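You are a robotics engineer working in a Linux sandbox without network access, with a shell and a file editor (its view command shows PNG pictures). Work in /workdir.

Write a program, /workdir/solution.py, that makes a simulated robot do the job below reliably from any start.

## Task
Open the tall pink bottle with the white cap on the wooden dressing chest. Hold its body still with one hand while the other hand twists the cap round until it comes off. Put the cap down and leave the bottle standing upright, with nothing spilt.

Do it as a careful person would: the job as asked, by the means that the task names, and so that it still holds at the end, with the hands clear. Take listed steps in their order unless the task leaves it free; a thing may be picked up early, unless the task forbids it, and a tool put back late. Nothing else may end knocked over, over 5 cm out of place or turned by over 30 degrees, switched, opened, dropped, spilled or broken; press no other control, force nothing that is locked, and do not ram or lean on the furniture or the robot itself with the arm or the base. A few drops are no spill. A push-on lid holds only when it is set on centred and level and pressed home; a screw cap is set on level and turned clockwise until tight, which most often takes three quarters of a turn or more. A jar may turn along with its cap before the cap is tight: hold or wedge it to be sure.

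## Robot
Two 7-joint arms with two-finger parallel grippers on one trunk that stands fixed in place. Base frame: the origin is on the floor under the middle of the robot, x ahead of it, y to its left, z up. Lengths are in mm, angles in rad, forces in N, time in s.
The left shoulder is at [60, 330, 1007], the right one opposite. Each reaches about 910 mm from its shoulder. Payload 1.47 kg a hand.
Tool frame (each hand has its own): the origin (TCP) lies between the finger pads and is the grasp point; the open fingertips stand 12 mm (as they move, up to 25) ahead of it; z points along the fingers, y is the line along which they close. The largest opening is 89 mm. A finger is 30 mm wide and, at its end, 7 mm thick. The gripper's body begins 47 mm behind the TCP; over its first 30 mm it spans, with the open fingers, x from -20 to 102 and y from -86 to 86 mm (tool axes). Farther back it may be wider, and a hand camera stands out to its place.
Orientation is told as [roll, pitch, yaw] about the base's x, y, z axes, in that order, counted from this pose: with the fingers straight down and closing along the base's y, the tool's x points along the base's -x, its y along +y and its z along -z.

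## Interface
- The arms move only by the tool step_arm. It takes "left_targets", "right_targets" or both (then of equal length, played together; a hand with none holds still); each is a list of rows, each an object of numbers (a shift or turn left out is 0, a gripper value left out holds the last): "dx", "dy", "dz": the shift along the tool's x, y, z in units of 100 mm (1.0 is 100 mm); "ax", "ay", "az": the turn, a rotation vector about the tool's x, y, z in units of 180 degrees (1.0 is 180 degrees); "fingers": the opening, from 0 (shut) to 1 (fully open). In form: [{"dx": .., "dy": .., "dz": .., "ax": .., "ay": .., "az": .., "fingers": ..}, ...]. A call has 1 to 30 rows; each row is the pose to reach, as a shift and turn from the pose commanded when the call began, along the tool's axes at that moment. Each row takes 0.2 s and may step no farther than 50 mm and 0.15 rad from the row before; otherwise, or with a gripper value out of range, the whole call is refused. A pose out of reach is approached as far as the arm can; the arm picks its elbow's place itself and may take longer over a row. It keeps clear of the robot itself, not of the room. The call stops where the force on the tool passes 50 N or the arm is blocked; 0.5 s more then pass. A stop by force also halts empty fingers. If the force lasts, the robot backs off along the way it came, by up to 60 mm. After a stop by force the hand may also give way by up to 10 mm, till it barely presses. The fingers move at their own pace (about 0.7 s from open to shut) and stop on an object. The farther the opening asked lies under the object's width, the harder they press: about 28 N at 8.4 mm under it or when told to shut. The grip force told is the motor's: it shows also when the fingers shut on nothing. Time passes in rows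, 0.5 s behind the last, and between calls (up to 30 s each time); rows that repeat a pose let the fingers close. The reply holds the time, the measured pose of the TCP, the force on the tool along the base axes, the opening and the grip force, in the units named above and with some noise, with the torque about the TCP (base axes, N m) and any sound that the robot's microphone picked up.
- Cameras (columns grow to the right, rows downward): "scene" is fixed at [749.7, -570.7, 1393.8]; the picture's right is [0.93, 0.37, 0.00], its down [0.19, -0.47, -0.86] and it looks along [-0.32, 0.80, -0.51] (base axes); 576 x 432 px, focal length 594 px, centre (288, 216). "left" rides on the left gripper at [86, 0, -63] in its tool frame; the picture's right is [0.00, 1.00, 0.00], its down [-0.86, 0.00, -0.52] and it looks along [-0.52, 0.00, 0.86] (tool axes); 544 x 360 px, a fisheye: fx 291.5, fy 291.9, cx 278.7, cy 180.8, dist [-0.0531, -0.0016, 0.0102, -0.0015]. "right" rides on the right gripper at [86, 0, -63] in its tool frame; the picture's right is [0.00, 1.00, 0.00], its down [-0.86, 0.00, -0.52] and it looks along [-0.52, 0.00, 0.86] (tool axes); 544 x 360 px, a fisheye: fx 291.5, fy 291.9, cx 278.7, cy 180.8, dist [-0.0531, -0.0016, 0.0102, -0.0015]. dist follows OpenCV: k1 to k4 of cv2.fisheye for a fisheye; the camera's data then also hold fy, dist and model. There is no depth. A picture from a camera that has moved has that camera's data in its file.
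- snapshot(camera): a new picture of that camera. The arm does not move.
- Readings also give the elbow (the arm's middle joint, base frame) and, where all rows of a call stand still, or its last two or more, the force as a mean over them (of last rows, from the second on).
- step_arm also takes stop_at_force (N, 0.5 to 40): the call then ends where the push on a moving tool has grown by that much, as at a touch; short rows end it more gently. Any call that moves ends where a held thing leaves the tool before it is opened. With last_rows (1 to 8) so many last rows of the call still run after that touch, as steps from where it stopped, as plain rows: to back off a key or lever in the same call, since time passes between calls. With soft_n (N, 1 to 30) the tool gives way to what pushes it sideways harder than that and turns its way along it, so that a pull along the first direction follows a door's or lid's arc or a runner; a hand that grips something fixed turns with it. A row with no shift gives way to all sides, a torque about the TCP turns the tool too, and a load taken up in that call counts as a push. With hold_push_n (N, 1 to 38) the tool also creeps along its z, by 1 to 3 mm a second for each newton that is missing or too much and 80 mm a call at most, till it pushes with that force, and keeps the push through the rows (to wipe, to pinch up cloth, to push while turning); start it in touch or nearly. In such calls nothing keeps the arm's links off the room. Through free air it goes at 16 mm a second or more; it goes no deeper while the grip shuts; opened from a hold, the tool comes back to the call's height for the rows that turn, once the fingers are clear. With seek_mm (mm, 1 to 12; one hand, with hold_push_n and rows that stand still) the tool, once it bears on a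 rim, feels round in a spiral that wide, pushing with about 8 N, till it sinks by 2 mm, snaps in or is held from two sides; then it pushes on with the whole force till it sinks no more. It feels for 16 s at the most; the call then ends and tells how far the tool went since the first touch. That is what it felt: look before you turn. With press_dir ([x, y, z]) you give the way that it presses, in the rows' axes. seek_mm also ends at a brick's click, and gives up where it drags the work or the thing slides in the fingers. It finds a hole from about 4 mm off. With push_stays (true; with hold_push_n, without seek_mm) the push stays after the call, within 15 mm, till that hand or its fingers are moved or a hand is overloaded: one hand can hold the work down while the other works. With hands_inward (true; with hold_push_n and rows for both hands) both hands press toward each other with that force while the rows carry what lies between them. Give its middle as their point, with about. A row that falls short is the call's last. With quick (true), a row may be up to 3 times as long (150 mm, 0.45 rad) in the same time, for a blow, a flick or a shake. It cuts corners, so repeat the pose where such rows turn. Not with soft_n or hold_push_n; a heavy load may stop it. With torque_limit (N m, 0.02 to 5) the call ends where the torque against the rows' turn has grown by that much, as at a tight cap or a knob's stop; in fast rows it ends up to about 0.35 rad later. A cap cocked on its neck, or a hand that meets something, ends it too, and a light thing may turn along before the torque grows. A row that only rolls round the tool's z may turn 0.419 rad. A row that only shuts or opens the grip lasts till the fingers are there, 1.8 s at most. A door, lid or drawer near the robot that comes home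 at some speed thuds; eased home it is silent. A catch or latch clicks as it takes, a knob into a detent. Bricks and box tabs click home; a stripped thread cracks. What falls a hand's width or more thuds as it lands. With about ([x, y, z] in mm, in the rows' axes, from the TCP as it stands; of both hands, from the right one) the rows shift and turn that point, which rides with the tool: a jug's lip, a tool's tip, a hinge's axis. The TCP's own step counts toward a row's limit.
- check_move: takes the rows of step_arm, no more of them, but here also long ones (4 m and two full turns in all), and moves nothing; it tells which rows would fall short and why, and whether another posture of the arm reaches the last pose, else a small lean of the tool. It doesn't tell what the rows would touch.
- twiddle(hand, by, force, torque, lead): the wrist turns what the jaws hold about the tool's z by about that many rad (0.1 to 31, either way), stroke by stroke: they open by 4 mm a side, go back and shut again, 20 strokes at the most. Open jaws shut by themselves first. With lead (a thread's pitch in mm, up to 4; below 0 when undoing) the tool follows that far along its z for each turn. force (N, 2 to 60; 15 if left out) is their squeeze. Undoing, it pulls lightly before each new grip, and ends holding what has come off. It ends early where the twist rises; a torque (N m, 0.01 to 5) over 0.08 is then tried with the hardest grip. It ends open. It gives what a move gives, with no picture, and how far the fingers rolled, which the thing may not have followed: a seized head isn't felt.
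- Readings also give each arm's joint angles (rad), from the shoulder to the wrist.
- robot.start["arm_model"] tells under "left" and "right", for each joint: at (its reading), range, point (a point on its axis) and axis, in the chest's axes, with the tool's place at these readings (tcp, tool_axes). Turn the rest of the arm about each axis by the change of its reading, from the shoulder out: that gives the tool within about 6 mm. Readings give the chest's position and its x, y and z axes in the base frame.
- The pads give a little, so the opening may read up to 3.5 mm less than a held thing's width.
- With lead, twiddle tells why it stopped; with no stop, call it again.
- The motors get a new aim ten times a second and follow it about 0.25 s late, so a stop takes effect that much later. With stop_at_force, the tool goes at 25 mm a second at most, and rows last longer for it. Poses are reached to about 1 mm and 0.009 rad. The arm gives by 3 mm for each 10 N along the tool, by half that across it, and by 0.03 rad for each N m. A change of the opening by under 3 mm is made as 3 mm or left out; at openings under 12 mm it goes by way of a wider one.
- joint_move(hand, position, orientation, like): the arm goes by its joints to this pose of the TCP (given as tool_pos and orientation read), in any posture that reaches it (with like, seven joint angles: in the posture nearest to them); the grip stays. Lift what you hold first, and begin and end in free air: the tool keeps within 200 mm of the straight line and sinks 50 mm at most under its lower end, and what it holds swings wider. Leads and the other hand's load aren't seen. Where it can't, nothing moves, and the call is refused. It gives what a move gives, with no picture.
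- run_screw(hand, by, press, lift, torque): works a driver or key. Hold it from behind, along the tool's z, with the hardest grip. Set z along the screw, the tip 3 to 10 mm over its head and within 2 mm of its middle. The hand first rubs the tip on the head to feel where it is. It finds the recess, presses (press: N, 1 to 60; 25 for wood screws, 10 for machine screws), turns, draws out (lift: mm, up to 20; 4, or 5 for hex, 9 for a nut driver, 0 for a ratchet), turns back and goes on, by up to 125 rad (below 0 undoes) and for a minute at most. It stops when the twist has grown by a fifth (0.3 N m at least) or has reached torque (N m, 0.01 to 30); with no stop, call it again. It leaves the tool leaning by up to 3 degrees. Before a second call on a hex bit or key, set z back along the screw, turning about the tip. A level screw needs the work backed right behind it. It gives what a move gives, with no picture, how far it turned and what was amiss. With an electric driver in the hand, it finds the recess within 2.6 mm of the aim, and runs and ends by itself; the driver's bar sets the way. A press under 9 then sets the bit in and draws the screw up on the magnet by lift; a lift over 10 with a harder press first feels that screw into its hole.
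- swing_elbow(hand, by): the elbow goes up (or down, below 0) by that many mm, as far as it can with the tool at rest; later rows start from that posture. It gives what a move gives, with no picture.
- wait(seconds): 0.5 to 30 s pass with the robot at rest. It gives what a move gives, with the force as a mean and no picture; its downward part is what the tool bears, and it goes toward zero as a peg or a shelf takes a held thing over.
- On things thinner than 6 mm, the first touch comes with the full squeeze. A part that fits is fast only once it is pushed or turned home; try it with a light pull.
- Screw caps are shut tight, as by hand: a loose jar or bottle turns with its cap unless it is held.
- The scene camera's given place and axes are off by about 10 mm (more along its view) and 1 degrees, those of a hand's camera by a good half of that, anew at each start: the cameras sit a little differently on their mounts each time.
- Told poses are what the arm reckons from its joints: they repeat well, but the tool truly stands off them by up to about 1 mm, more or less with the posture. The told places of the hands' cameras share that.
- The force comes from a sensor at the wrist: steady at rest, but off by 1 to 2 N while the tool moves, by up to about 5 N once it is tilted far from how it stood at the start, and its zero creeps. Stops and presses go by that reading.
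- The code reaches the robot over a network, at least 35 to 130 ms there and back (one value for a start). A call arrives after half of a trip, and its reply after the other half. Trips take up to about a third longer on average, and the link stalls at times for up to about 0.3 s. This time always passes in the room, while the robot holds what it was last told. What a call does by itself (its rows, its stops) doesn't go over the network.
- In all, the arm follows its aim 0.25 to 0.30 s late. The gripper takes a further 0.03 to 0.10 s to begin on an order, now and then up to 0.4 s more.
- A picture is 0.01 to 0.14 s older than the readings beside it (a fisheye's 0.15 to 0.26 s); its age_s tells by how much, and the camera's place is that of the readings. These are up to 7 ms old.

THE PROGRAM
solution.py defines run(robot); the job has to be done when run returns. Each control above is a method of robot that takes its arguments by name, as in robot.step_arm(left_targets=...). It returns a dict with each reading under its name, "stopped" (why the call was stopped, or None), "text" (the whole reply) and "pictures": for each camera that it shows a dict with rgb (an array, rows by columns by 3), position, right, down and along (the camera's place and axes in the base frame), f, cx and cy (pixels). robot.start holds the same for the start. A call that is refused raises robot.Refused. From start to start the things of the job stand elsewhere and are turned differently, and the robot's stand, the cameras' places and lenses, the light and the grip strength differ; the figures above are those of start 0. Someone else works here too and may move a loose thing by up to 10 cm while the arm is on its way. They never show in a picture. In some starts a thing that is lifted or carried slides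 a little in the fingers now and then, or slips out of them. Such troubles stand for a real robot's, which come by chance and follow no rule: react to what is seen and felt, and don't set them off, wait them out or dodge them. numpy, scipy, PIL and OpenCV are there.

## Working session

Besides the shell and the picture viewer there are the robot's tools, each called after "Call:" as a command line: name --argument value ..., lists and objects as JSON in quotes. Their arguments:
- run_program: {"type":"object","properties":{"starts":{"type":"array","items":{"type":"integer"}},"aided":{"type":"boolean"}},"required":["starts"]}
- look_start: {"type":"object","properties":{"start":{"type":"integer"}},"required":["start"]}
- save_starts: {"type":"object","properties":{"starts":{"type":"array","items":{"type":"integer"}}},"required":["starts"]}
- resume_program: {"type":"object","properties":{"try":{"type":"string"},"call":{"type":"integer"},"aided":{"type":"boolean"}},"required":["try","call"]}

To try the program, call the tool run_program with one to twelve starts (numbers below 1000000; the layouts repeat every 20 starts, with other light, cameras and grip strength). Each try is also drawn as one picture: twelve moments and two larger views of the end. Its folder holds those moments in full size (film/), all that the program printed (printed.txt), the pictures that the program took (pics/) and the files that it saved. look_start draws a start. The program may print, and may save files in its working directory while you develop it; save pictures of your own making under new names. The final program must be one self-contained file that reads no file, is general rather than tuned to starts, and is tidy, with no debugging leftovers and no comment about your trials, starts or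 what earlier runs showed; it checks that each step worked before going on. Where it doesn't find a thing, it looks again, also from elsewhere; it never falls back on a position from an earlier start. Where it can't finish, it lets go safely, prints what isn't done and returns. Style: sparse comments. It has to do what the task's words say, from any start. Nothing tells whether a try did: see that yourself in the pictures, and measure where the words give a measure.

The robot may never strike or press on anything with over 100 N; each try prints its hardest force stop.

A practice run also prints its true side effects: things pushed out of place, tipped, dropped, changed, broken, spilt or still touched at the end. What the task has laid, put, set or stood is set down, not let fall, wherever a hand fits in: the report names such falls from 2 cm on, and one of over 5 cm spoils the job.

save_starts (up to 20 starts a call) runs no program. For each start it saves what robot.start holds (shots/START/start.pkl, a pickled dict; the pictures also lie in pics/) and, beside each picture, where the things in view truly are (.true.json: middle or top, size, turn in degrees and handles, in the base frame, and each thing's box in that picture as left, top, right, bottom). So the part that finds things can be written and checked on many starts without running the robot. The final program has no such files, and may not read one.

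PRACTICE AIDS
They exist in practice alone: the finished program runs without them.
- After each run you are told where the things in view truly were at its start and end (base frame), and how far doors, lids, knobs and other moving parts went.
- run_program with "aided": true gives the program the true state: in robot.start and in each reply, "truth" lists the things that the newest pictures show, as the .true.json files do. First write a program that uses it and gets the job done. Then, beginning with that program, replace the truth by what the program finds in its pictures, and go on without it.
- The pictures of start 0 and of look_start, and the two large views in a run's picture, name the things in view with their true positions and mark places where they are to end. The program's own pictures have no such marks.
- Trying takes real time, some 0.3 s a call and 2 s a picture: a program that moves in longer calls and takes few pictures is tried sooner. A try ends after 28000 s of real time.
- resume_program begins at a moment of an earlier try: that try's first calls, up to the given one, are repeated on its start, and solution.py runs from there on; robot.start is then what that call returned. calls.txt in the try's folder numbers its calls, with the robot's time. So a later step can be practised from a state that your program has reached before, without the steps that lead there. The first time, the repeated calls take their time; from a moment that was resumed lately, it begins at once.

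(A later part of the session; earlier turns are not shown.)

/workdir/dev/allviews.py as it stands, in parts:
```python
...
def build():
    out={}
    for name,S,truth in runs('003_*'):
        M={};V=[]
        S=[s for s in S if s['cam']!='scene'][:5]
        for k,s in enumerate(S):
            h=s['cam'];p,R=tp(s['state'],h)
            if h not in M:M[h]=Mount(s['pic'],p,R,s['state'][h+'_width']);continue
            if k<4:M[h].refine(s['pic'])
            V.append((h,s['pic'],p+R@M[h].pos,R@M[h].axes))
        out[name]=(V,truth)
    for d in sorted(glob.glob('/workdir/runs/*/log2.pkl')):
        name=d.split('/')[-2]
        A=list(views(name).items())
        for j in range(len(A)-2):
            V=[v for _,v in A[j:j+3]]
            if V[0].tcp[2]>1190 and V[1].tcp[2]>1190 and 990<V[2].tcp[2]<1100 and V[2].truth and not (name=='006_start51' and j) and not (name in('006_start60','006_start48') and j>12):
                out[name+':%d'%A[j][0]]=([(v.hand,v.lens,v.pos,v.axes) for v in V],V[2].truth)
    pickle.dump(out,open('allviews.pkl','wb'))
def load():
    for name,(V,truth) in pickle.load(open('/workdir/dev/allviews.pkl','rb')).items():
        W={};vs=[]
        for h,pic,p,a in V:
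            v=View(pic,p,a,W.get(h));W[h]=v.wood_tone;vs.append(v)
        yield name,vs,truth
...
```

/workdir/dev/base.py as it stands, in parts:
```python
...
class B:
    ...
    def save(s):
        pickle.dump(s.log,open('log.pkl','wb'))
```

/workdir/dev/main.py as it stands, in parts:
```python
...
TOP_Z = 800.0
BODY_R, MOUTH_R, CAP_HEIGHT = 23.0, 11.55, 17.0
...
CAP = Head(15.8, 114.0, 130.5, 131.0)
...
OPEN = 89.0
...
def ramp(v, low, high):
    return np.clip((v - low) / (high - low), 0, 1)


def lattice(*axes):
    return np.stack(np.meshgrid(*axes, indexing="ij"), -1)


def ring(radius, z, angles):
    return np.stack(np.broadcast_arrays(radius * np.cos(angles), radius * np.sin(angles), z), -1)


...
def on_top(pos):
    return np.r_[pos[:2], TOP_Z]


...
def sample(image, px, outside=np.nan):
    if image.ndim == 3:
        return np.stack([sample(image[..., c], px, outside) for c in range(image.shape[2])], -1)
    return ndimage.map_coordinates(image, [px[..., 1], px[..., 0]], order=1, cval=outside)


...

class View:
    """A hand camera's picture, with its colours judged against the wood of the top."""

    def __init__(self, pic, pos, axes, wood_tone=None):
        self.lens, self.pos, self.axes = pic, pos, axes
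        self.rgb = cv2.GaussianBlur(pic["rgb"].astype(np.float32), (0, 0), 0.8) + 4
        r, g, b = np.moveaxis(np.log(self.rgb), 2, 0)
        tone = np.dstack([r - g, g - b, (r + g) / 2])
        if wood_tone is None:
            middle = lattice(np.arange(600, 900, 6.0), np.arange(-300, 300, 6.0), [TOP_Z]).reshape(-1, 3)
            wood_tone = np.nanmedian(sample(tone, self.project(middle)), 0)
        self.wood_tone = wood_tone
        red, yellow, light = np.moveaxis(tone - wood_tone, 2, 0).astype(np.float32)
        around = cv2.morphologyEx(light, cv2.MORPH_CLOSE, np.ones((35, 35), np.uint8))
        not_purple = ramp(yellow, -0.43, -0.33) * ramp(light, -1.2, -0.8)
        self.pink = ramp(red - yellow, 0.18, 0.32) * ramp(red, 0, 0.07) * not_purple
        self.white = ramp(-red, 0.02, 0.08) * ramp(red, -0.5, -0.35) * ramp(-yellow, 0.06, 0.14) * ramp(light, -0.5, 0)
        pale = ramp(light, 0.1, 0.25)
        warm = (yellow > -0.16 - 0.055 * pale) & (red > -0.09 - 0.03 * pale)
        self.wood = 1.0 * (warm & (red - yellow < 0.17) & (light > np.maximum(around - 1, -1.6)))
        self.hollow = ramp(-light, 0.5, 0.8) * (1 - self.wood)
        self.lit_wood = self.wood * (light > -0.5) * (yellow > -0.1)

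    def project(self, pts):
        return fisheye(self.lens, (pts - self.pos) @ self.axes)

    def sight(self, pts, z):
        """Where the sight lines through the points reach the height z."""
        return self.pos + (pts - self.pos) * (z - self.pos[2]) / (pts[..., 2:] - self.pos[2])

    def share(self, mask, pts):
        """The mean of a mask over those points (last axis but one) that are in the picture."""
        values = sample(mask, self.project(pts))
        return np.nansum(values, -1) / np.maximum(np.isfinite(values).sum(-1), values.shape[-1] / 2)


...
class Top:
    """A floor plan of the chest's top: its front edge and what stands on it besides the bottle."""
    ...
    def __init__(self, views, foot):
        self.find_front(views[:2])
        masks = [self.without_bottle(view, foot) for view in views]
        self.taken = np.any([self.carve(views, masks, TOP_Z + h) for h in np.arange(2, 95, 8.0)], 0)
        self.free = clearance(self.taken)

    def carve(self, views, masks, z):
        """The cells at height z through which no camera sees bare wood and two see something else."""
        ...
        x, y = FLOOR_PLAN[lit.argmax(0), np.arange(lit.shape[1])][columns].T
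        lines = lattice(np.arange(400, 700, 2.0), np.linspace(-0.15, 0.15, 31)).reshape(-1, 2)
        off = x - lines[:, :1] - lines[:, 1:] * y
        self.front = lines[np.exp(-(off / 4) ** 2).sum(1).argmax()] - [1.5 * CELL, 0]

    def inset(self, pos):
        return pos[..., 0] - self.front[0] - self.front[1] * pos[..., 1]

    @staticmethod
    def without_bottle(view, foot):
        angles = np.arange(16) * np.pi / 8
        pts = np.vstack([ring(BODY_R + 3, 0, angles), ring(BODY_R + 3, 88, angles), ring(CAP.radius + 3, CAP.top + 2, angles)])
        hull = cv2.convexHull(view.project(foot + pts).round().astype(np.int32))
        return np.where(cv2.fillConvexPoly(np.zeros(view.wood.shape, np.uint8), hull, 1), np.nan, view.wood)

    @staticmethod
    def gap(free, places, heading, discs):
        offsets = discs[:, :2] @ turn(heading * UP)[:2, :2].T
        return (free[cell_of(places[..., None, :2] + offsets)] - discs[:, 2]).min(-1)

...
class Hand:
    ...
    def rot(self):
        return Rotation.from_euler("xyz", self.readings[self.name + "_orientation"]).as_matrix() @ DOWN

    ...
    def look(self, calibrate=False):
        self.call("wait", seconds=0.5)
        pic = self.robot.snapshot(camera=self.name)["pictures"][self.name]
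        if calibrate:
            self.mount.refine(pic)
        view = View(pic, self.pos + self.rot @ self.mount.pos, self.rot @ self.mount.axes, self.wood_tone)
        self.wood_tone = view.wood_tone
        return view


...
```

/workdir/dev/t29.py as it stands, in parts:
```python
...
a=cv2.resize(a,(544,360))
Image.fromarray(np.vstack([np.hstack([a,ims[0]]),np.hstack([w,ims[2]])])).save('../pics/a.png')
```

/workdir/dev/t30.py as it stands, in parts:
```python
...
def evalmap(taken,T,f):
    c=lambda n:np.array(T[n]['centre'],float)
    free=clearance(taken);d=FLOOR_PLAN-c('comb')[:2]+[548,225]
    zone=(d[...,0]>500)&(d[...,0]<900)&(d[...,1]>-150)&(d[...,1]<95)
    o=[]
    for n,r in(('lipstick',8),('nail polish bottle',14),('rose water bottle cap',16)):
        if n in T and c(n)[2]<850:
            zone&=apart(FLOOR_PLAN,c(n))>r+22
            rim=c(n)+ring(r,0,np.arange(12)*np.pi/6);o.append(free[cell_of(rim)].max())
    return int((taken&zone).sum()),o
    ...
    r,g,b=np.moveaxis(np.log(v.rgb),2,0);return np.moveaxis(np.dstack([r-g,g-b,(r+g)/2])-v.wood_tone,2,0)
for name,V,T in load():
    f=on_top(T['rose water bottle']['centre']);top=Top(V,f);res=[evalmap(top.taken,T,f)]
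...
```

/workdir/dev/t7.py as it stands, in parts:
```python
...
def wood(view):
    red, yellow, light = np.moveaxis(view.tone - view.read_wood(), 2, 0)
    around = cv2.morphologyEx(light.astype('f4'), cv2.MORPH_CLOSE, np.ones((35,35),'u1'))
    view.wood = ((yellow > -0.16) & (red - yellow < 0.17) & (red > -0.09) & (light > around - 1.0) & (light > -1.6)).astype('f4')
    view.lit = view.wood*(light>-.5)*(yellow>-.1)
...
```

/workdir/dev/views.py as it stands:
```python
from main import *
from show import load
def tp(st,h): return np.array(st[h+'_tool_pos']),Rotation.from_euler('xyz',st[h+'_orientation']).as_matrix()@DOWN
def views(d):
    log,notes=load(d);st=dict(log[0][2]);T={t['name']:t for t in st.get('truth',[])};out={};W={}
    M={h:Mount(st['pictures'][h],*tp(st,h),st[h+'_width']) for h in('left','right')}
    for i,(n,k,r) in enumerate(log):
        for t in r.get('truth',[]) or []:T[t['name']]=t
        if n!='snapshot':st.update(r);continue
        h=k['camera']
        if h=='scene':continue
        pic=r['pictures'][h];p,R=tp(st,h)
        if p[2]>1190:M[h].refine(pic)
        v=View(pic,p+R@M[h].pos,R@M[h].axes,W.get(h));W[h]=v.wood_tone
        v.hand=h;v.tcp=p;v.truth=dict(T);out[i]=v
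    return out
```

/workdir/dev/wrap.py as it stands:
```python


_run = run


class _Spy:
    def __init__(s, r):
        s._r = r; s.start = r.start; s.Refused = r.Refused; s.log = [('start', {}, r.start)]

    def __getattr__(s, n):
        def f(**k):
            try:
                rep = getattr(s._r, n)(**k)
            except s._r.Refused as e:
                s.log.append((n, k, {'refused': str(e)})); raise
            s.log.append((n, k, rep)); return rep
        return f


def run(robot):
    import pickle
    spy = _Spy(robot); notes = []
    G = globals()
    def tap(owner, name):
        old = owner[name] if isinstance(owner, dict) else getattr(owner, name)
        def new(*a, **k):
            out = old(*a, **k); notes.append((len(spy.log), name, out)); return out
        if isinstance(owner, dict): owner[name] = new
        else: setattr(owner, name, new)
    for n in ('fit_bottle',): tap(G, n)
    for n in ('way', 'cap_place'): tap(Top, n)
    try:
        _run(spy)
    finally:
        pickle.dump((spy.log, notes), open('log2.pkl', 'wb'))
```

View /workdir/pics/a.png

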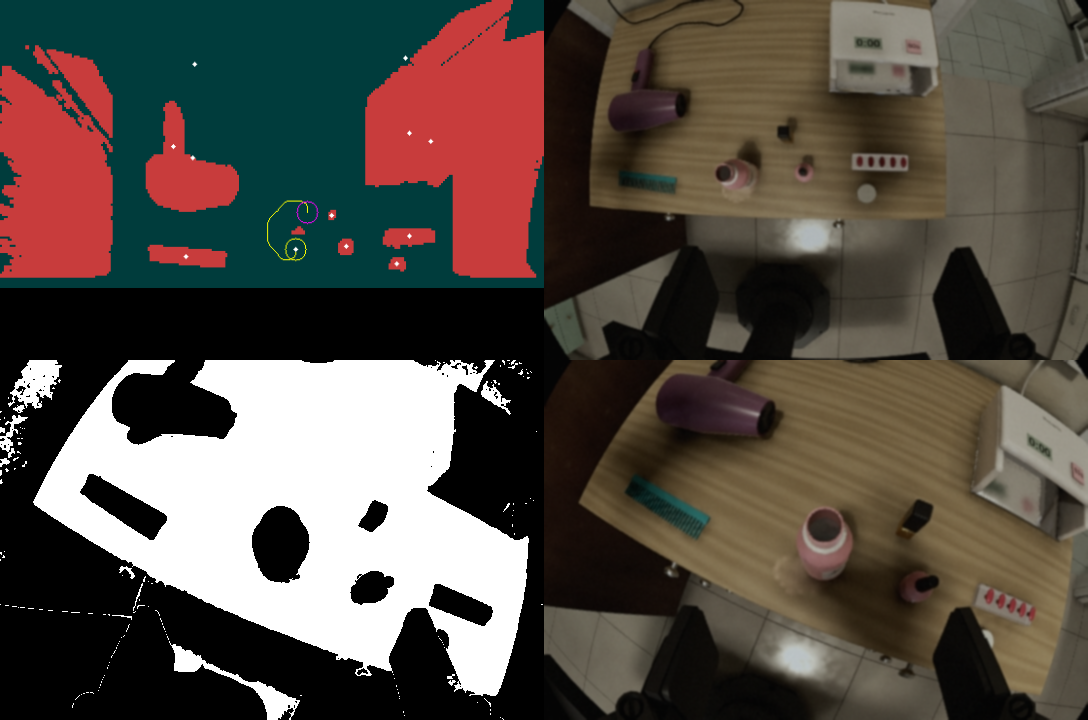

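```bash
cd /workdir/dev && python3 - <<'EOF'
s=open('main.py').read()
def rep(a,b):
    global s
    assert s.count(a)==1,a
    s=s.replace(a,b)
def between(a,b,new):
    global s
    i=s.index(a);j=s.index(b,i) if b else len(s)
    s=s[:i]+new+s[j:]
between('class View:','    def project(self, pts):','''class View:
    """A hand camera's picture, with its colours judged against the wood of the top."""

    FINGER = lattice([-17, 0, 17], [OPEN / 2 - 2, OPEN / 2 + 16], [-40, -15, 13]).reshape(-1, 3)

    def __init__(self, pic, tcp, rot, mount, wood_tone):
        self.lens, self.pos, self.axes = pic, tcp + rot @ mount.pos, rot @ mount.axes
        self.fingers = [tcp + self.FINGER * [1, side, 1] @ rot.T for side in (-1, 1)]
        self.rgb = cv2.GaussianBlur(pic["rgb"].astype(np.float32), (0, 0), 0.8) + 4
        r, g, b = np.moveaxis(np.log(self.rgb), 2, 0)
        tone = np.dstack([r - g, g - b, (r + g) / 2])
        if wood_tone is None:
            middle = lattice(np.arange(600, 900, 6.0), np.arange(-300, 300, 6.0), [TOP_Z]).reshape(-1, 3)
            wood_tone = np.nanmedian(sample(tone, self.project(middle)), 0)
        self.wood_tone = wood_tone
        red, yellow, light = np.moveaxis(tone - wood_tone, 2, 0).astype(np.float32)

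        pale = ramp(light, 0.1, 0.25)
        warm = (yellow > -0.16 - 0.055 * pale) & (red > -0.09 - 0.03 * pale)
        around = cv2.morphologyEx(light, cv2.MORPH_CLOSE, np.ones((35, 35), np.uint8))
        self.wood_or_shadow = 1.0 * (warm & (red - yellow < 0.17) & (light > -1.6))
        self.wood = self.wood_or_shadow * (light > around - 1)
        self.lit_wood = self.wood * (light > -0.5) * (yellow > -0.1)

        not_purple = ramp(yellow, -0.43, -0.33) * ramp(light, -1.2, -0.8)
        self.pink = ramp(red - yellow, 0.18, 0.32) * ramp(red, 0, 0.07) * not_purple
        neutral = ramp(-red, 0.02, 0.08) * ramp(red, -0.5, -0.35) * ramp(-yellow, 0.06, 0.14)
        self.white = neutral * ramp(light, -0.5, 0)
        self.hollow = ramp(-light, 0.5, 0.8) * (1 - self.wood)

''')
rep('''    def share(self, mask''','''    def covered_by(self, bodies):
        """The pixels that show any of the convex bodies, each given by points."""
        covered = np.zeros(self.wood.shape, np.uint8)
        for pts in bodies:
            cv2.fillConvexPoly(covered, cv2.convexHull(self.project(pts).round().astype(np.int32)), 1)
        return covered > 0

    def share(self, mask''')
between('''        masks = [self.without_bottle(view''','        self.free = clearance','''        angles = np.arange(16) * np.pi / 8
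        girths = ((BODY_R, 0), (BODY_R, 88), (CAP.radius, CAP.top + 2))
        bottle = foot + np.vstack([ring(radius + 3, z, angles) for radius, z in girths])
        hidden = [view.covered_by(view.fingers + [bottle]) for view in views]
        low = [np.where(h, np.nan, view.wood_or_shadow) for view, h in zip(views, hidden)]
        high = [np.where(h, np.nan, view.wood) for view, h in zip(views, hidden)]
        layers = [self.carve(views, low if h < 30 else high, TOP_Z + h) for h in np.arange(2, 95, 8.0)]
        self.taken = np.any(layers, 0)
''')
between('''    @staticmethod
    def without_bottle''','''    @staticmethod
    def gap''','')
rep('view = View(pic, self.pos + self.rot @ self.mount.pos, self.rot @ self.mount.axes, self.wood_tone)','view = View(pic, self.pos, self.rot, self.mount, self.wood_tone)')
open('main.py','w').write(s)
v=open('views.py').read().replace("View(pic,p+R@M[h].pos,R@M[h].axes,W.get(h))","View(pic,p,R,M[h],W.get(h))").replace("v.hand=h;","v.hand=h;v.rot=R;v.seat=(M[h].pos,M[h].axes);")
open('views.py','w').write(v)
a=open('allviews.py').read().replace("V.append((h,s['pic'],p+R@M[h].pos,R@M[h].axes))","V.append((h,s['pic'],p,R,(M[h].pos,M[h].axes)))").replace("(v.hand,v.lens,v.pos,v.axes)","(v.hand,v.lens,v.tcp,v.rot,v.seat)").replace("for h,pic,p,a in V:","for h,pic,p,R,m in V:").replace("View(pic,p,a,W.get(h))","View(pic,p,R,namedtuple('M','pos axes')(*m),W.get(h))")
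open('allviews.py','w').write(a)
EOF
python3 allviews.py; python3 - <<'EOF'
import sys;sys.path.insert(0,'/workdir/dev')
import os;os.chdir('/workdir/dev')
src=open('t30.py').read();exec(src[:src.index('for name,V,T in load()')])
from PIL import Image
out=[]
for name,V,T in load():
    f=on_top(T['rose water bottle']['centre']);top=Top(V,f);g,o=evalmap(top.taken,T,f);out.append('%s %d %.0f'%(name[4:],g,max(o)))
print(' | '.join(out))
im=np.clip(V[2].rgb*1.5,0,255);im[V[2].covered_by(V[2].fingers),1]+=70;Image.fromarray(np.clip(im,0,255).astype('u1')).save('../pics/a.png')
EOF
cat main.py wrap.py > ../solution.py
```

```text
start20 38 2 | start23 42 2 | start26 32 2 | start27 39 2 | start28 27 2 | start29 61 2 | start31 23 2 | start32 60 -2 | start34 36 2 | start35 25 -2 | start38 37 2 | start39 76 2 | start40:4 35 2 | start49:4 40 2 | start48:4 31 2 | start51:4 22 2 | start55:4 29 2 | start55:58 37 2 | start55:80 30 2 | start60:4 36 -2 | start60:60 43 2 | start55:4 28 2 | start48:4 30 2 | start48:71 36 2 | start51:4 11 2 | start51:66 16 2 | start55:4 28 2 | start55:73 38 2 | start60:4 33 -2 | start60:68 36 2 | start47:4 25 -2 | start47:4 37 -2 | start66:4 10 2 | start47:4 36 -2 | start66:4 14 2 | start66:101 32 2
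```

View /workdir/pics/a.png

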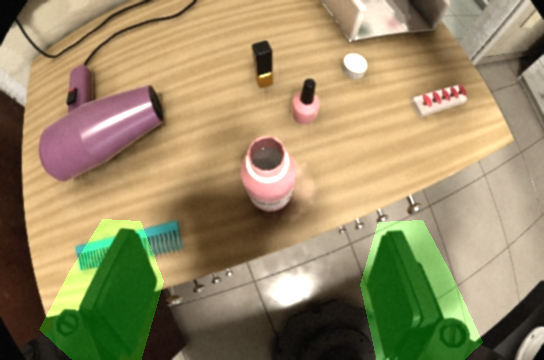

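Call:
run_program --starts '[101,102,103,104,105,109,112,113,114,116,118,119]' --aided true

```text
start 101: the program ran to its end; ended at 155 s after 86 calls; force stops 0; side effects: none; picture: runs/013_start101/film.png
truly, at the start (base frame, mm): rose water bottle middle [576.0, -18.0, 864.0], turned -68.0 degrees; rose water bottle cap middle [576.0, -18.0, 923.0], turned -68.0 degrees; laundry door lever middle [381.0, 458.0, 1021.0], turned to -0.0 degrees (shut 0.0, open 40.0); comb middle [598.0, 125.0, 802.0], turned -95.0 degrees; stand of gel nail tips middle [638.0, -335.0, 812.0], turned -90.0 degrees; nail polish bottle middle [756.0, -205.0, 835.0], turned -90.0 degrees; lipstick middle [816.0, -175.0, 836.0], turned -90.0 degrees
truly, at the end (base frame, mm): rose water bottle middle [576.0, -18.0, 864.0], turned -68.0 degrees; rose water bottle cap middle [679.0, -177.0, 808.0], turned -86.0 degrees; comb middle [598.0, 125.0, 802.0], turned -95.0 degrees; nail polish bottle middle [756.0, -205.0, 835.0], turned -90.0 degrees; hair dryer middle [790.0, 110.0, 840.0], turned -90.0 degrees; stand of gel nail tips middle [638.0, -335.0, 812.0], turned -90.0 degrees; lipstick middle [816.0, -175.0, 836.0], turned -90.0 degrees; laundry door middle [669.0, 469.0, 999.0], turned to 92.0 degrees (shut 0.0, open 100.0); laundry door lever middle [381.0, 458.0, 1021.0], turned to -0.0 degrees (shut 0.0, open 40.0); hair dryer switch middle [813.0, 150.0, 845.0], turned to -11.0 degrees (shut -11.0, open 11.0); dressing chest left top drawer middle [721.0, 117.0, 678.0], slid to 0.0 (shut 0.0, open 351.0)
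truly, parts that move: laundry door lever turns from 0 (shut) to 40 (open) degrees: -0 at the start, -0 to -0 on the way, -0 at the end; laundry door turns from 0 (shut) to 100 (open) degrees: 92 at the start, 92 to 92 on the way, 92 at the end; hair dryer switch turns from -11 (shut) to 11 (open) degrees: -11 at the start, -11 to -11 on the way, -11 at the end; dressing chest left top drawer slides from 0 (shut) to 351 (open) mm: 0 at the start, 0 to 0 on the way, 0 at the end; dressing chest right top drawer slides from 0 (shut) to 351 (open) mm: 0 at the start, 0 to 0 on the way, 0 at the end; nail curing lamp start button slides from 0 (shut) to 3 (open) mm: -0 at the start, -0 to -0 on the way, -0 at the end; dressing chest left third drawer slides from 0 (shut) to 351 (open) mm: 0 at the start, 0 to 0 on the way, 0 at the end; nail curing lamp wall switch turns from -11 (shut) to 11 (open) degrees: 11 at the start, 11 to 11 on the way, 11 at the end
Done: the cap is off and put down, and the bottle stands upright in its place.

start 102: the program ran to its end; ended at 166 s after 96 calls; force stops 0; side effects: none; picture: runs/013_start102/film.png
truly, at the start (base frame, mm): rose water bottle middle [659.0, 77.0, 864.0], turned -180.0 degrees; rose water bottle cap middle [659.0, 77.0, 923.0], turned -180.0 degrees; laundry door lever middle [431.0, 558.0, 1021.0], turned to -0.0 degrees (shut 0.0, open 40.0)
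truly, at the end (base frame, mm): rose water bottle middle [659.0, 77.0, 864.0], turned 180.0 degrees; nail polish bottle middle [728.0, -46.0, 835.0], turned -90.0 degrees; lipstick middle [788.0, -16.0, 836.0], turned -90.0 degrees; comb middle [648.0, 225.0, 802.0], turned -95.0 degrees; rose water bottle cap middle [632.0, -231.0, 808.0], turned 159.0 degrees; hair dryer middle [840.0, 210.0, 840.0], turned -90.0 degrees; stand of gel nail tips middle [688.0, -235.0, 812.0], turned -90.0 degrees; hair dryer switch middle [863.0, 250.0, 845.0], turned to -11.0 degrees (shut -11.0, open 11.0); dressing chest left top drawer middle [771.0, 217.0, 678.0], slid to 0.0 (shut 0.0, open 351.0); dressing chest right top drawer middle [771.0, -167.0, 678.0], slid to 0.0 (shut 0.0, open 351.0); nail curing lamp start button middle [873.0, -280.0, 890.0], slid to -0.0 (shut 0.0, open 3.0); nail curing lamp middle [888.0, -235.0, 844.0], turned -90.0 degrees
truly, parts that move: laundry door lever turns from 0 (shut) to 40 (open) degrees: -0 at the start, -0 to -0 on the way, -0 at the end; hair dryer switch turns from -11 (shut) to 11 (open) degrees: -11 at the start, -11 to -11 on the way, -11 at the end; dressing chest left top drawer slides from 0 (shut) to 351 (open) mm: 0 at the start, 0 to 0 on the way, 0 at the end; dressing chest right top drawer slides from 0 (shut) to 351 (open) mm: 0 at the start, 0 to 0 on the way, 0 at the end; nail curing lamp start button slides from 0 (shut) to 3 (open) mm: -0 at the start, -0 to -0 on the way, -0 at the end; dressing chest right third drawer slides from 0 (shut) to 351 (open) mm: 0 at the start, 0 to 0 on the way, 0 at the end; nail curing lamp wall switch turns from -11 (shut) to 11 (open) degrees: 11 at the start, 11 to 11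 on the way, 11 at the end
The left arm keeps its posture: it found no way there; nothing moved
Done: the cap is off and put down, and the bottle stands upright in its place.

start 103: the program ran to its end; ended at 158 s after 90 calls; force stops 0; side effects: none; picture: runs/013_start103/film.png
truly, at the start (base frame, mm): rose water bottle middle [695.0, 31.0, 864.0], turned -156.0 degrees; laundry door lever middle [381.0, 508.0, 1021.0], turned to -0.0 degrees (shut 0.0, open 40.0); nail polish bottle middle [591.0, -155.0, 835.0], turned -90.0 degrees; lipstick middle [651.0, -125.0, 836.0], turned -90.0 degrees; rose water bottle cap middle [695.0, 31.0, 923.0], turned -156.0 degrees; comb middle [598.0, 175.0, 802.0], turned -95.0 degrees; stand of gel nail tips middle [638.0, -285.0, 812.0], turned -90.0 degrees
truly, at the end (base frame, mm): rose water bottle middle [695.0, 32.0, 864.0], turned -156.0 degrees; lipstick middle [651.0, -125.0, 836.0], turned -90.0 degrees; nail polish bottle middle [591.0, -155.0, 835.0], turned -90.0 degrees; rose water bottle cap middle [705.0, -128.0, 808.0], turned -8.0 degrees; comb middle [598.0, 175.0, 802.0], turned -95.0 degrees; hair dryer middle [790.0, 160.0, 840.0], turned -90.0 degrees; hair dryer switch middle [813.0, 200.0, 845.0], turned to -11.0 degrees (shut -11.0, open 11.0); stand of gel nail tips middle [638.0, -285.0, 812.0], turned -90.0 degrees; dressing chest left top drawer middle [721.0, 167.0, 678.0], slid to 0.0 (shut 0.0, open 351.0); nail curing lamp middle [838.0, -285.0, 844.0], turned -90.0 degrees; nail curing lamp start button middle [823.0, -330.0, 890.0], slid to -0.0 (shut 0.0, open 3.0); dressing chest right top drawer middle [721.0, -217.0, 678.0], slid to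 0.0 (shut 0.0, open 351.0); hair dryer cord middle [972.0, 156.0, 819.0]; laundry door middle [669.0, 519.0, 999.0], turned to 92.0 degrees (shut 0.0, open 100.0); laundry door lever middle [381.0, 508.0, 1021.0], turned to -0.0 degrees (shut 0.0, open 40.0)
truly, parts that move: laundry door lever turns from 0 (shut) to 40 (open) degrees: -0 at the start, -0 to -0 on the way, -0 at the end; nail curing lamp start button slides from 0 (shut) to 3 (open) mm: -0 at the start, -0 to -0 on the way, -0 at the end; laundry door turns from 0 (shut) to 100 (open) degrees: 92 at the start, 92 to 92 on the way, 92 at the end; hair dryer switch turns from -11 (shut) to 11 (open) degrees: -11 at the start, -11 to -11 on the way, -11 at the end; dressing chest left top drawer slides from 0 (shut) to 351 (open) mm: 0 at the start, 0 to 0 on the way, 0 at the end; dressing chest right top drawer slides from 0 (shut) to 351 (open) mm: 0 at the start, 0 to 0 on the way, 0 at the end; hair dryer wall switch turns from -11 (shut) to 11 (open) degrees: 11 at the start, 11 to 11 on the way, 11 at the end; dressing chest left third drawer slides from 0 (shut) to 351 (open) mm: 0 at the start, 0 to 0 on the way, 0 at the end
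Done: the cap is off and put down, and the bottle stands upright in its place.

start 104: the program ran to its end; ended at 99 s after 52 calls; force stops 0; side effects: none; picture: runs/013_start104/film.png
truly, at the start (base frame, mm): rose water bottle middle [645.0, -123.0, 864.0], turned -89.0 degrees; rose water bottle cap middle [645.0, -123.0, 923.0], turned -89.0 degrees; comb middle [648.0, 175.0, 802.0], turned -95.0 degrees; stand of gel nail tips middle [688.0, -285.0, 812.0], turned -90.0 degrees; laundry door lever middle [431.0, 508.0, 1021.0], turned to -0.0 degrees (shut 0.0, open 40.0)
truly, at the end (base frame, mm): rose water bottle middle [645.0, -124.0, 864.0], turned -90.0 degrees; rose water bottle cap middle [632.0, -255.0, 808.0], turned -111.0 degrees; comb middle [648.0, 175.0, 802.0], turned -95.0 degrees; laundry door lever middle [431.0, 508.0, 1021.0], turned to -0.0 degrees (shut 0.0, open 40.0); stand of gel nail tips middle [688.0, -285.0, 812.0], turned -90.0 degrees; hair dryer middle [840.0, 160.0, 840.0], turned -90.0 degrees
truly, parts that move: laundry door lever turns from 0 (shut) to 40 (open) degrees: -0 at the start, -0 to -0 on the way, -0 at the end; nail curing lamp start button slides from 0 (shut) to 3 (open) mm: -0 at the start, -0 to -0 on the way, -0 at the end; dressing chest right top drawer slides from 0 (shut) to 351 (open) mm: 0 at the start, 0 to 0 on the way, 0 at the end; nail curing lamp wall switch turns from -11 (shut) to 11 (open) degrees: 11 at the start, 11 to 11 on the way, 11 at the end; hair dryer switch turns from -11 (shut) to 11 (open) degrees: -11 at the start, -11 to -11 on the way, -11 at the end; dressing chest left top drawer slides from 0 (shut) to 351 (open) mm: 0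 at the start, 0 to 0 on the way, 0 at the end; dressing chest right third drawer slides from 0 (shut) to 351 (open) mm: 0 at the start, 0 to 0 on the way, 0 at the end
Done: the cap is off and put down, and the bottle stands upright in its place.

start 105: the program ran to its end; ended at 145 s after 84 calls; force stops 0; side effects: none; picture: runs/013_start105/film.png
truly, at the start (base frame, mm): rose water bottle middle [675.0, -8.0, 864.0], turned 59.0 degrees; rose water bottle cap middle [675.0, -8.0, 923.0], turned 59.0 degrees; comb middle [648.0, 175.0, 802.0], turned -95.0 degrees; laundry door lever middle [431.0, 508.0, 1021.0], turned to -0.0 degrees (shut 0.0, open 40.0)
truly, at the end (base frame, mm): rose water bottle middle [676.0, -7.0, 864.0], turned 58.0 degrees; nail polish bottle middle [728.0, -88.0, 835.0], turned -90.0 degrees; rose water bottle cap middle [637.0, -176.0, 808.0], turned 9.0 degrees; lipstick middle [788.0, -58.0, 836.0], turned -90.0 degrees; comb middle [648.0, 175.0, 802.0], turned -95.0 degrees; stand of gel nail tips middle [688.0, -285.0, 812.0], turned -90.0 degrees; hair dryer middle [840.0, 160.0, 840.0], turned -90.0 degrees; hair dryer switch middle [863.0, 200.0, 845.0], turned to -11.0 degrees (shut -11.0, open 11.0); nail curing lamp start button middle [873.0, -330.0, 890.0], slid to -0.0 (shut 0.0, open 3.0); dressing chest right top drawer middle [771.0, -217.0, 678.0], slid to 0.0 (shut 0.0, open 351.0); nail curing lamp middle [888.0, -285.0, 844.0], turned -90.0 degrees; laundry door lever middle [431.0, 508.0, 1021.0], turned to -0.0 degrees (shut 0.0, open 40.0); dressing chest left top drawer middle [771.0, 167.0, 678.0], slid to 0.0 (shut 0.0, open 351.0)
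truly, parts that move: laundry door lever turns from 0 (shut) to 40 (open) degrees: -0 at the start, -0 to -0 on the way, -0 at the end; hair dryer switch turns from -11 (shut) to 11 (open) degrees: -11 at the start, -11 to -11 on the way, -11 at the end; dressing chest right top drawer slides from 0 (shut) to 351 (open) mm: 0 at the start, 0 to 0 on the way, 0 at the end; nail curing lamp start button slides from 0 (shut) to 3 (open) mm: -0 at the start, -0 to -0 on the way, -0 at the end; dressing chest left top drawer slides from 0 (shut) to 351 (open) mm: 0 at the start, 0 to 0 on the way, 0 at the end; nail curing lamp wall switch turns from -11 (shut) to 11 (open) degrees: 11 at the start, 11 to 11 on the way, 11 at the end; dressing chest left third drawer slides from 0 (shut) to 351 (open) mm: 0 at the start, 0 to 0 on the way, 0 at the end; dressing chest right third drawer slides from 0 (shut) to 351 (open) mm: 0 at the start, 0 to 0 on the way, 0 at the end
Done: the cap is off and put down, and the bottle stands upright in its place.

start 109: the program ran to its end; ended at 171 s after 94 calls; force stops 0; side effects: none; picture: runs/013_start109/film.png
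truly, at the start (base frame, mm): rose water bottle middle [809.0, -66.0, 864.0], turned 56.0 degrees; nail polish bottle middle [643.0, -105.0, 835.0], turned -90.0 degrees; stand of gel nail tips middle [688.0, -235.0, 812.0], turned -90.0 degrees; comb middle [648.0, 225.0, 802.0], turned -95.0 degrees; lipstick middle [703.0, -75.0, 836.0], turned -90.0 degrees
truly, at the end (base frame, mm): rose water bottle middle [809.0, -65.0, 864.0], turned 56.0 degrees; lipstick middle [703.0, -75.0, 836.0], turned -90.0 degrees; nail polish bottle middle [643.0, -105.0, 835.0], turned -90.0 degrees; stand of gel nail tips middle [688.0, -235.0, 812.0], turned -90.0 degrees; nail curing lamp start button middle [873.0, -280.0, 890.0], slid to -0.0 (shut 0.0, open 3.0); rose water bottle cap middle [631.0, -235.0, 808.0], turned 34.0 degrees; nail curing lamp middle [888.0, -235.0, 844.0], turned -90.0 degrees; dressing chest right top drawer middle [771.0, -167.0, 678.0], slid to 0.0 (shut 0.0, open 351.0); nail curing lamp plug middle [1069.0, -215.0, 980.0], turned -90.0 degrees; nail curing lamp cord middle [1035.0, -228.0, 846.0]; hair dryer middle [840.0, 210.0, 840.0], turned -90.0 degrees; nail curing lamp wall switch middle [1068.0, -278.0, 980.0], turned to 11.0 degrees (shut -11.0, open 11.0); comb middle [648.0, 225.0, 802.0], turned -95.0 degrees; hair dryer switch middle [863.0, 250.0, 845.0], turned to -11.0 degrees (shut -11.0, open 11.0)
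truly, parts that move: nail curing lamp start button slides from 0 (shut) to 3 (open) mm: -0 at the start, -0 to -0 on the way, -0 at the end; dressing chest right top drawer slides from 0 (shut) to 351 (open) mm: 0 at the start, 0 to 0 on the way, 0 at the end; nail curing lamp wall switch turns from -11 (shut) to 11 (open) degrees: 11 at the start, 11 to 11 on the way, 11 at the end; hair dryer switch turns from -11 (shut) to 11 (open) degrees: -11 at the start, -11 to -11 on the way, -11 at the end; dressing chest left top drawer slides from 0 (shut) to 351 (open) mm: 0 at the start, 0 to 0 on the way, 0 at the end; dressing chest right third drawer slides from 0 (shut) to 351 (open) mm: 0 at the start, 0 to 0 on the way, 0 at the end; dressing chest left third drawer slides from 0 (shut) to 351 (open) mm: 0 at the start, 0 to 0 on the way, 0 at the end
Done: the cap is off and put down, and the bottle stands upright in its place.

start 112: the program ran to its end; ended at 178 s after 103 calls; force stops 0; side effects: none; picture: runs/013_start112/film.png
truly, at the start (base frame, mm): rose water bottle middle [790.0, -21.0, 864.0], turned -107.0 degrees; laundry door lever middle [381.0, 458.0, 1021.0], turned to -0.0 degrees (shut 0.0, open 40.0); comb middle [598.0, 125.0, 802.0], turned -95.0 degrees; nail polish bottle middle [678.0, -243.0, 835.0], turned -90.0 degrees
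truly, at the end (base frame, mm): rose water bottle middle [790.0, -23.0, 864.0], turned -107.0 degrees; laundry door middle [669.0, 469.0, 999.0], turned to 92.0 degrees (shut 0.0, open 100.0); laundry door lever middle [381.0, 458.0, 1021.0], turned to -0.0 degrees (shut 0.0, open 40.0); nail polish bottle middle [678.0, -243.0, 835.0], turned -90.0 degrees; comb middle [598.0, 125.0, 802.0], turned -95.0 degrees; lipstick middle [738.0, -213.0, 836.0], turned -90.0 degrees; hair dryer middle [790.0, 110.0, 840.0], turned -90.0 degrees; rose water bottle cap middle [710.0, -161.0, 808.0], turned 146.0 degrees; stand of gel nail tips middle [638.0, -335.0, 812.0], turned -90.0 degrees; hair dryer switch middle [813.0, 150.0, 845.0], turned to -11.0 degrees (shut -11.0, open 11.0)
truly, parts that move: laundry door lever turns from 0 (shut) to 40 (open) degrees: -0 at the start, -0 to -0 on the way, -0 at the end; laundry door turns from 0 (shut) to 100 (open) degrees: 92 at the start, 92 to 92 on the way, 92 at the end; hair dryer switch turns from -11 (shut) to 11 (open) degrees: -11 at the start, -11 to -11 on the way, -11 at the end; nail curing lamp start button slides from 0 (shut) to 3 (open) mm: -0 at the start, -0 to -0 on the way, -0 at the end; dressing chest left top drawer slides from 0 (shut) to 351 (open) mm: 0 at the start, 0 to 0 on the way, 0 at the end; hair dryer wall switch turns from -11 (shut) to 11 (open) degrees: 11 at the start, 11 to 11 on the way, 11 at the end; dressing chest right top drawer slides from 0 (shut) to 351 (open) mm: 0 at the start, 0 to 0 on the way, 0 at the end; nail curing lamp wall switch turns from -11 (shut) to 11 (open) degrees: 11 at the start, 11 to 11 on the way, 11 at the end
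Looking again: the bottle is not where it was.
Done: the cap is off and put down, and the bottle stands upright in its place.

start 113: the program ran to its end; ended at 99 s after 52 calls; force stops 0; side effects: none; picture: runs/013_start113/film.png
truly, at the start (base frame, mm): rose water bottle middle [562.0, -3.0, 864.0], turned -55.0 degrees; rose water bottle cap middle [562.0, -3.0, 923.0], turned -55.0 degrees; laundry door lever middle [381.0, 508.0, 1021.0], turned to -0.0 degrees (shut 0.0, open 40.0); comb middle [598.0, 175.0, 802.0], turned -95.0 degrees; nail polish bottle middle [678.0, -194.0, 835.0], turned -90.0 degrees; stand of gel nail tips middle [638.0, -285.0, 812.0], turned -90.0 degrees
truly, at the end (base frame, mm): rose water bottle middle [562.0, -4.0, 864.0], turned -55.0 degrees; nail polish bottle middle [678.0, -194.0, 835.0], turned -90.0 degrees; comb middle [598.0, 175.0, 802.0], turned -95.0 degrees; lipstick middle [738.0, -164.0, 836.0], turned -90.0 degrees; stand of gel nail tips middle [638.0, -285.0, 812.0], turned -90.0 degrees; hair dryer middle [791.0, 160.0, 840.0], turned -90.0 degrees; rose water bottle cap middle [671.0, -81.0, 808.0], turned -72.0 degrees; nail curing lamp start button middle [823.0, -330.0, 890.0], slid to -0.0 (shut 0.0, open 3.0); laundry door middle [669.0, 518.0, 999.0], turned to 92.0 degrees (shut 0.0, open 100.0); laundry door lever middle [381.0, 508.0, 1021.0], turned to -0.0 degrees (shut 0.0, open 40.0); hair dryer switch middle [813.0, 200.0, 845.0], turned to -11.0 degrees (shut -11.0, open 11.0)
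truly, parts that move: laundry door lever turns from 0 (shut) to 40 (open) degrees: -0 at the start, -0 to -0 on the way, -0 at the end; nail curing lamp start button slides from 0 (shut) to 3 (open) mm: -0 at the start, -0 to -0 on the way, -0 at the end; laundry door turns from 0 (shut) to 100 (open) degrees: 92 at the start, 92 to 92 on the way, 92 at the end; hair dryer switch turns from -11 (shut) to 11 (open) degrees: -11 at the start, -11 to -11 on the way, -11 at the end; dressing chest right top drawer slides from 0 (shut) to 351 (open) mm: 0 at the start, 0 to 0 on the way, 0 at the end; nail curing lamp wall switch turns from -11 (shut) to 11 (open) degrees: 11 at the start, 11 to 11 on the way, 11 at the end; dressing chest left top drawer slides from 0 (shut) to 351 (open) mm: 0 at the start, 0 to 0 on the way, 0 at the end; dressing chest left third drawer slides from 0 (shut) to 351 (open) mm: 0 at the start, 0 to 0 on the way, 0 at the end
Done: the cap is off and put down, and the bottle stands upright in its place.

start 114: the program ran to its end; ended at 152 s after 85 calls; force stops 0; side effects: none; picture: runs/013_start114/film.png
truly, at the start (base frame, mm): rose water bottle middle [669.0, -13.0, 864.0], turned 133.0 degrees; rose water bottle cap middle [669.0, -13.0, 923.0], turned 133.0 degrees; comb middle [598.0, 225.0, 802.0], turned -95.0 degrees; laundry door lever middle [381.0, 558.0, 1021.0], turned to -0.0 degrees (shut 0.0, open 40.0); nail polish bottle middle [648.0, -105.0, 835.0], turned -90.0 degrees; stand of gel nail tips middle [638.0, -235.0, 812.0], turned -90.0 degrees
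truly, at the end (base frame, mm): rose water bottle middle [670.0, -13.0, 864.0], turned 133.0 degrees; nail polish bottle middle [648.0, -105.0, 835.0], turned -90.0 degrees; lipstick middle [708.0, -75.0, 836.0], turned -90.0 degrees; rose water bottle cap middle [582.0, -160.0, 808.0], turned 97.0 degrees; stand of gel nail tips middle [638.0, -235.0, 812.0], turned -90.0 degrees; nail curing lamp start button middle [823.0, -280.0, 890.0], slid to -0.0 (shut 0.0, open 3.0); comb middle [598.0, 225.0, 802.0], turned -95.0 degrees; nail curing lamp middle [838.0, -235.0, 844.0], turned -90.0 degrees; hair dryer middle [790.0, 210.0, 840.0], turned -90.0 degrees; dressing chest right top drawer middle [721.0, -167.0, 678.0], slid to 0.0 (shut 0.0, open 351.0); hair dryer switch middle [813.0, 250.0, 845.0], turned to -11.0 degrees (shut -11.0, open 11.0); nail curing lamp plug middle [1019.0, -215.0, 980.0], turned -90.0 degrees; dressing chest left top drawer middle [721.0, 217.0, 678.0], slid to 0.0 (shut 0.0, open 351.0)
truly, parts that move: laundry door lever turns from 0 (shut) to 40 (open) degrees: -0 at the start, -0 to -0 on the way, -0 at the end; nail curing lamp start button slides from 0 (shut) to 3 (open) mm: -0 at the start, -0 to -0 on the way, -0 at the end; dressing chest right top drawer slides from 0 (shut) to 351 (open) mm: 0 at the start, 0 to 0 on the way, 0 at the end; hair dryer switch turns from -11 (shut) to 11 (open) degrees: -11 at the start, -11 to -11 on the way, -11 at the end; dressing chest left top drawer slides from 0 (shut) to 351 (open) mm: 0 at the start, 0 to 0 on the way, 0 at the end; nail curing lamp wall switch turns from -11 (shut) to 11 (open) degrees: 11 at the start, 11 to 11 on the way, 11 at the end; dressing chest right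 third drawer slides from 0 (shut) to 351 (open) mm: 0 at the start, 0 to 0 on the way, 0 at the end; dressing chest left third drawer slides from 0 (shut) to 351 (open) mm: 0 at the start, 0 to 0 on the way, 0 at the end
Done: the cap is off and put down, and the bottle stands upright in its place.

start 116: the program ran to its end; ended at 163 s after 90 calls; force stops 0; side effects: none; picture: runs/013_start116/film.png
truly, at the start (base frame, mm): rose water bottle middle [783.0, -60.0, 864.0], turned 70.0 degrees; nail polish bottle middle [650.0, -155.0, 835.0], turned -90.0 degrees; laundry door lever middle [431.0, 508.0, 1021.0], turned to -0.0 degrees (shut 0.0, open 40.0); lipstick middle [710.0, -125.0, 836.0], turned -90.0 degrees; stand of gel nail tips middle [688.0, -285.0, 812.0], turned -90.0 degrees; rose water bottle cap middle [783.0, -60.0, 923.0], turned 70.0 degrees; comb middle [648.0, 175.0, 802.0], turned -95.0 degrees
truly, at the end (base frame, mm): rose water bottle middle [784.0, -60.0, 864.0], turned 70.0 degrees; lipstick middle [710.0, -125.0, 836.0], turned -90.0 degrees; nail polish bottle middle [650.0, -155.0, 835.0], turned -90.0 degrees; stand of gel nail tips middle [688.0, -285.0, 812.0], turned -90.0 degrees; rose water bottle cap middle [633.0, -288.0, 808.0], turned 52.0 degrees; nail curing lamp start button middle [873.0, -330.0, 890.0], slid to -0.0 (shut 0.0, open 3.0); nail curing lamp middle [888.0, -285.0, 844.0], turned -90.0 degrees; hair dryer middle [840.0, 160.0, 840.0], turned -90.0 degrees; comb middle [648.0, 175.0, 802.0], turned -95.0 degrees; dressing chest right top drawer middle [771.0, -217.0, 678.0], slid to 0.0 (shut 0.0, open 351.0); hair dryer switch middle [863.0, 200.0, 845.0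], turned to -11.0 degrees (shut -11.0, open 11.0); nail curing lamp plug middle [1069.0, -265.0, 980.0], turned -90.0 degrees; nail curing lamp cord middle [1035.0, -278.0, 846.0]; laundry door lever middle [431.0, 508.0, 1021.0], turned to -0.0 degrees (shut 0.0, open 40.0); dressing chest left top drawer middle [771.0, 167.0, 678.0], slid to 0.0 (shut 0.0, open 351.0); nail curing lamp wall switch middle [1068.0, -328.0, 980.0], turned to 11.0 degrees (shut -11.0, open 11.0)
truly, parts that move: laundry door lever turns from 0 (shut) to 40 (open) degrees: -0 at the start, -0 to -0 on the way, -0 at the end; nail curing lamp start button slides from 0 (shut) to 3 (open) mm: -0 at the start, -0 to -0 on the way, -0 at the end; dressing chest right top drawer slides from 0 (shut) to 351 (open) mm: 0 at the start, 0 to 0 on the way, 0 at the end; hair dryer switch turns from -11 (shut) to 11 (open) degrees: -11 at the start, -11 to -11 on the way, -11 at the end; dressing chest left top drawer slides from 0 (shut) to 351 (open) mm: 0 at the start, 0 to 0 on the way, 0 at the end; nail curing lamp wall switch turns from -11 (shut) to 11 (open) degrees: 11 at the start, 11 to 11 on the way, 11 at the end; dressing chest left third drawer slides from 0 (shut) to 351 (open) mm: 0 at the start, 0 to 0 on the way, 0 at the end; dressing chest right third drawer slides from 0 (shut) to 351 (open) mm: 0 at the start, 0 to 0 on the way, 0 at the end
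Done: the cap is off and put down, and the bottle stands upright in its place.

start 118: the program ran to its end; ended at 173 s after 99 calls; force stops 0; side effects: none; picture: runs/013_start118/film.png
truly, at the start (base frame, mm): rose water bottle middle [698.0, -289.0, 864.0], turned 178.0 degrees; rose water bottle cap middle [698.0, -289.0, 923.0], turned 178.0 degrees; comb middle [598.0, 125.0, 802.0], turned -95.0 degrees; stand of gel nail tips middle [638.0, -335.0, 812.0], turned -90.0 degrees; hair dryer middle [790.0, 110.0, 840.0], turned -90.0 degrees; nail curing lamp start button middle [823.0, -380.0, 890.0], slid to -0.0 (shut 0.0, open 3.0); nail polish bottle middle [714.0, -205.0, 835.0], turned -90.0 degrees
truly, at the end (base frame, mm): rose water bottle middle [697.0, -290.0, 864.0], turned 178.0 degrees; rose water bottle cap middle [585.0, -251.0, 808.0], turned 144.0 degrees; stand of gel nail tips middle [638.0, -335.0, 812.0], turned -90.0 degrees; nail polish bottle middle [714.0, -205.0, 835.0], turned -90.0 degrees; nail curing lamp start button middle [823.0, -380.0, 890.0], slid to -0.0 (shut 0.0, open 3.0); lipstick middle [774.0, -175.0, 836.0], turned -90.0 degrees; nail curing lamp middle [838.0, -335.0, 844.0], turned -90.0 degrees; dressing chest right top drawer middle [721.0, -267.0, 678.0], slid to 0.0 (shut 0.0, open 351.0); nail curing lamp plug middle [1019.0, -315.0, 980.0], turned -90.0 degrees; laundry door middle [669.0, 469.0, 999.0], turned to 92.0 degrees (shut 0.0, open 100.0); laundry door lever middle [381.0, 458.0, 1021.0], turned to -0.0 degrees (shut 0.0, open 40.0); nail curing lamp cord middle [985.0, -328.0, 846.0]; comb middle [598.0, 125.0, 802.0], turned -95.0 degrees; nail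 curing lamp wall switch middle [1018.0, -378.0, 980.0], turned to 11.0 degrees (shut -11.0, open 11.0); hair dryer middle [790.0, 110.0, 840.0], turned -90.0 degrees; hair dryer switch middle [813.0, 150.0, 845.0], turned to -11.0 degrees (shut -11.0, open 11.0)
truly, parts that move: nail curing lamp start button slides from 0 (shut) to 3 (open) mm: -0 at the start, -0 to -0 on the way, -0 at the end; laundry door turns from 0 (shut) to 100 (open) degrees: 92 at the start, 92 to 92 on the way, 92 at the end; laundry door lever turns from 0 (shut) to 40 (open) degrees: -0 at the start, -0 to -0 on the way, -0 at the end; hair dryer switch turns from -11 (shut) to 11 (open) degrees: -11 at the start, -11 to -11 on the way, -11 at the end; dressing chest right top drawer slides from 0 (shut) to 351 (open) mm: 0 at the start, 0 to 0 on the way, 0 at the end; nail curing lamp wall switch turns from -11 (shut) to 11 (open) degrees: 11 at the start, 11 to 11 on the way, 11 at the end; dressing chest right third drawer slides from 0 (shut) to 351 (open) mm: 0 at the start, 0 to 0 on the way, 0 at the end; dressing chest left top drawer slides from 0 (shut) to 351 (open) mm: 0 at the start, 0 to 0 on the way, 0 at the end
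Done: the cap is off and put down, and the bottle stands upright in its place.

start 119: the program ran to its end; ended at 164 s after 90 calls; force stops 0; side effects: none; picture: runs/013_start119/film.png
truly, at the start (base frame, mm): rose water bottle middle [760.0, -117.0, 864.0], turned -152.0 degrees; laundry door lever middle [381.0, 458.0, 1021.0], turned to -0.0 degrees (shut 0.0, open 40.0); stand of gel nail tips middle [638.0, -335.0, 812.0], turned -90.0 degrees; comb middle [598.0, 125.0, 802.0], turned -95.0 degrees
truly, at the end (base frame, mm): rose water bottle middle [760.0, -116.0, 864.0], turned -152.0 degrees; rose water bottle cap middle [688.0, -187.0, 808.0], turned -171.0 degrees; nail polish bottle middle [761.0, -205.0, 835.0], turned -90.0 degrees; lipstick middle [821.0, -175.0, 836.0], turned -90.0 degrees; stand of gel nail tips middle [638.0, -335.0, 812.0], turned -90.0 degrees; nail curing lamp start button middle [823.0, -380.0, 890.0], slid to -0.0 (shut 0.0, open 3.0); nail curing lamp middle [838.0, -335.0, 844.0], turned -90.0 degrees; hair dryer middle [790.0, 110.0, 840.0], turned -90.0 degrees; comb middle [598.0, 125.0, 802.0], turned -95.0 degrees; hair dryer switch middle [813.0, 150.0, 845.0], turned to -11.0 degrees (shut -11.0, open 11.0); dressing chest right top drawer middle [721.0, -267.0, 678.0], slid to 0.0 (shut 0.0, open 351.0); nail curing lamp plug middle [1019.0, -315.0, 980.0], turned -90.0 degrees; nail curing lamp cord middle [985.0, -328.0, 846.0]; laundry door middle [669.0, 469.0, 999.0], turned to 92.0 degrees (shut 0.0, open 100.0); laundry door lever middle [381.0, 458.0, 1021.0], turned to -0.0 degrees (shut 0.0, open 40.0); nail curing lamp wall switch middle [1018.0, -378.0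, 980.0], turned to 11.0 degrees (shut -11.0, open 11.0)
truly, parts that move: laundry door lever turns from 0 (shut) to 40 (open) degrees: -0 at the start, -0 to -0 on the way, -0 at the end; laundry door turns from 0 (shut) to 100 (open) degrees: 92 at the start, 92 to 92 on the way, 92 at the end; hair dryer switch turns from -11 (shut) to 11 (open) degrees: -11 at the start, -11 to -11 on the way, -11 at the end; nail curing lamp start button slides from 0 (shut) to 3 (open) mm: -0 at the start, -0 to -0 on the way, -0 at the end; dressing chest right top drawer slides from 0 (shut) to 351 (open) mm: 0 at the start, 0 to 0 on the way, 0 at the end; nail curing lamp wall switch turns from -11 (shut) to 11 (open) degrees: 11 at the start, 11 to 11 on the way, 11 at the end; dressing chest left top drawer slides from 0 (shut) to 351 (open) mm: 0 at the start, 0 to 0 on the way, 0 at the end; dressing chest left third drawer slides from 0 (shut) to 351 (open) mm: 0 at the start, 0 to 0 on the way, 0 at the end
Done: the cap is off and put down, and the bottle stands upright in its place.
```

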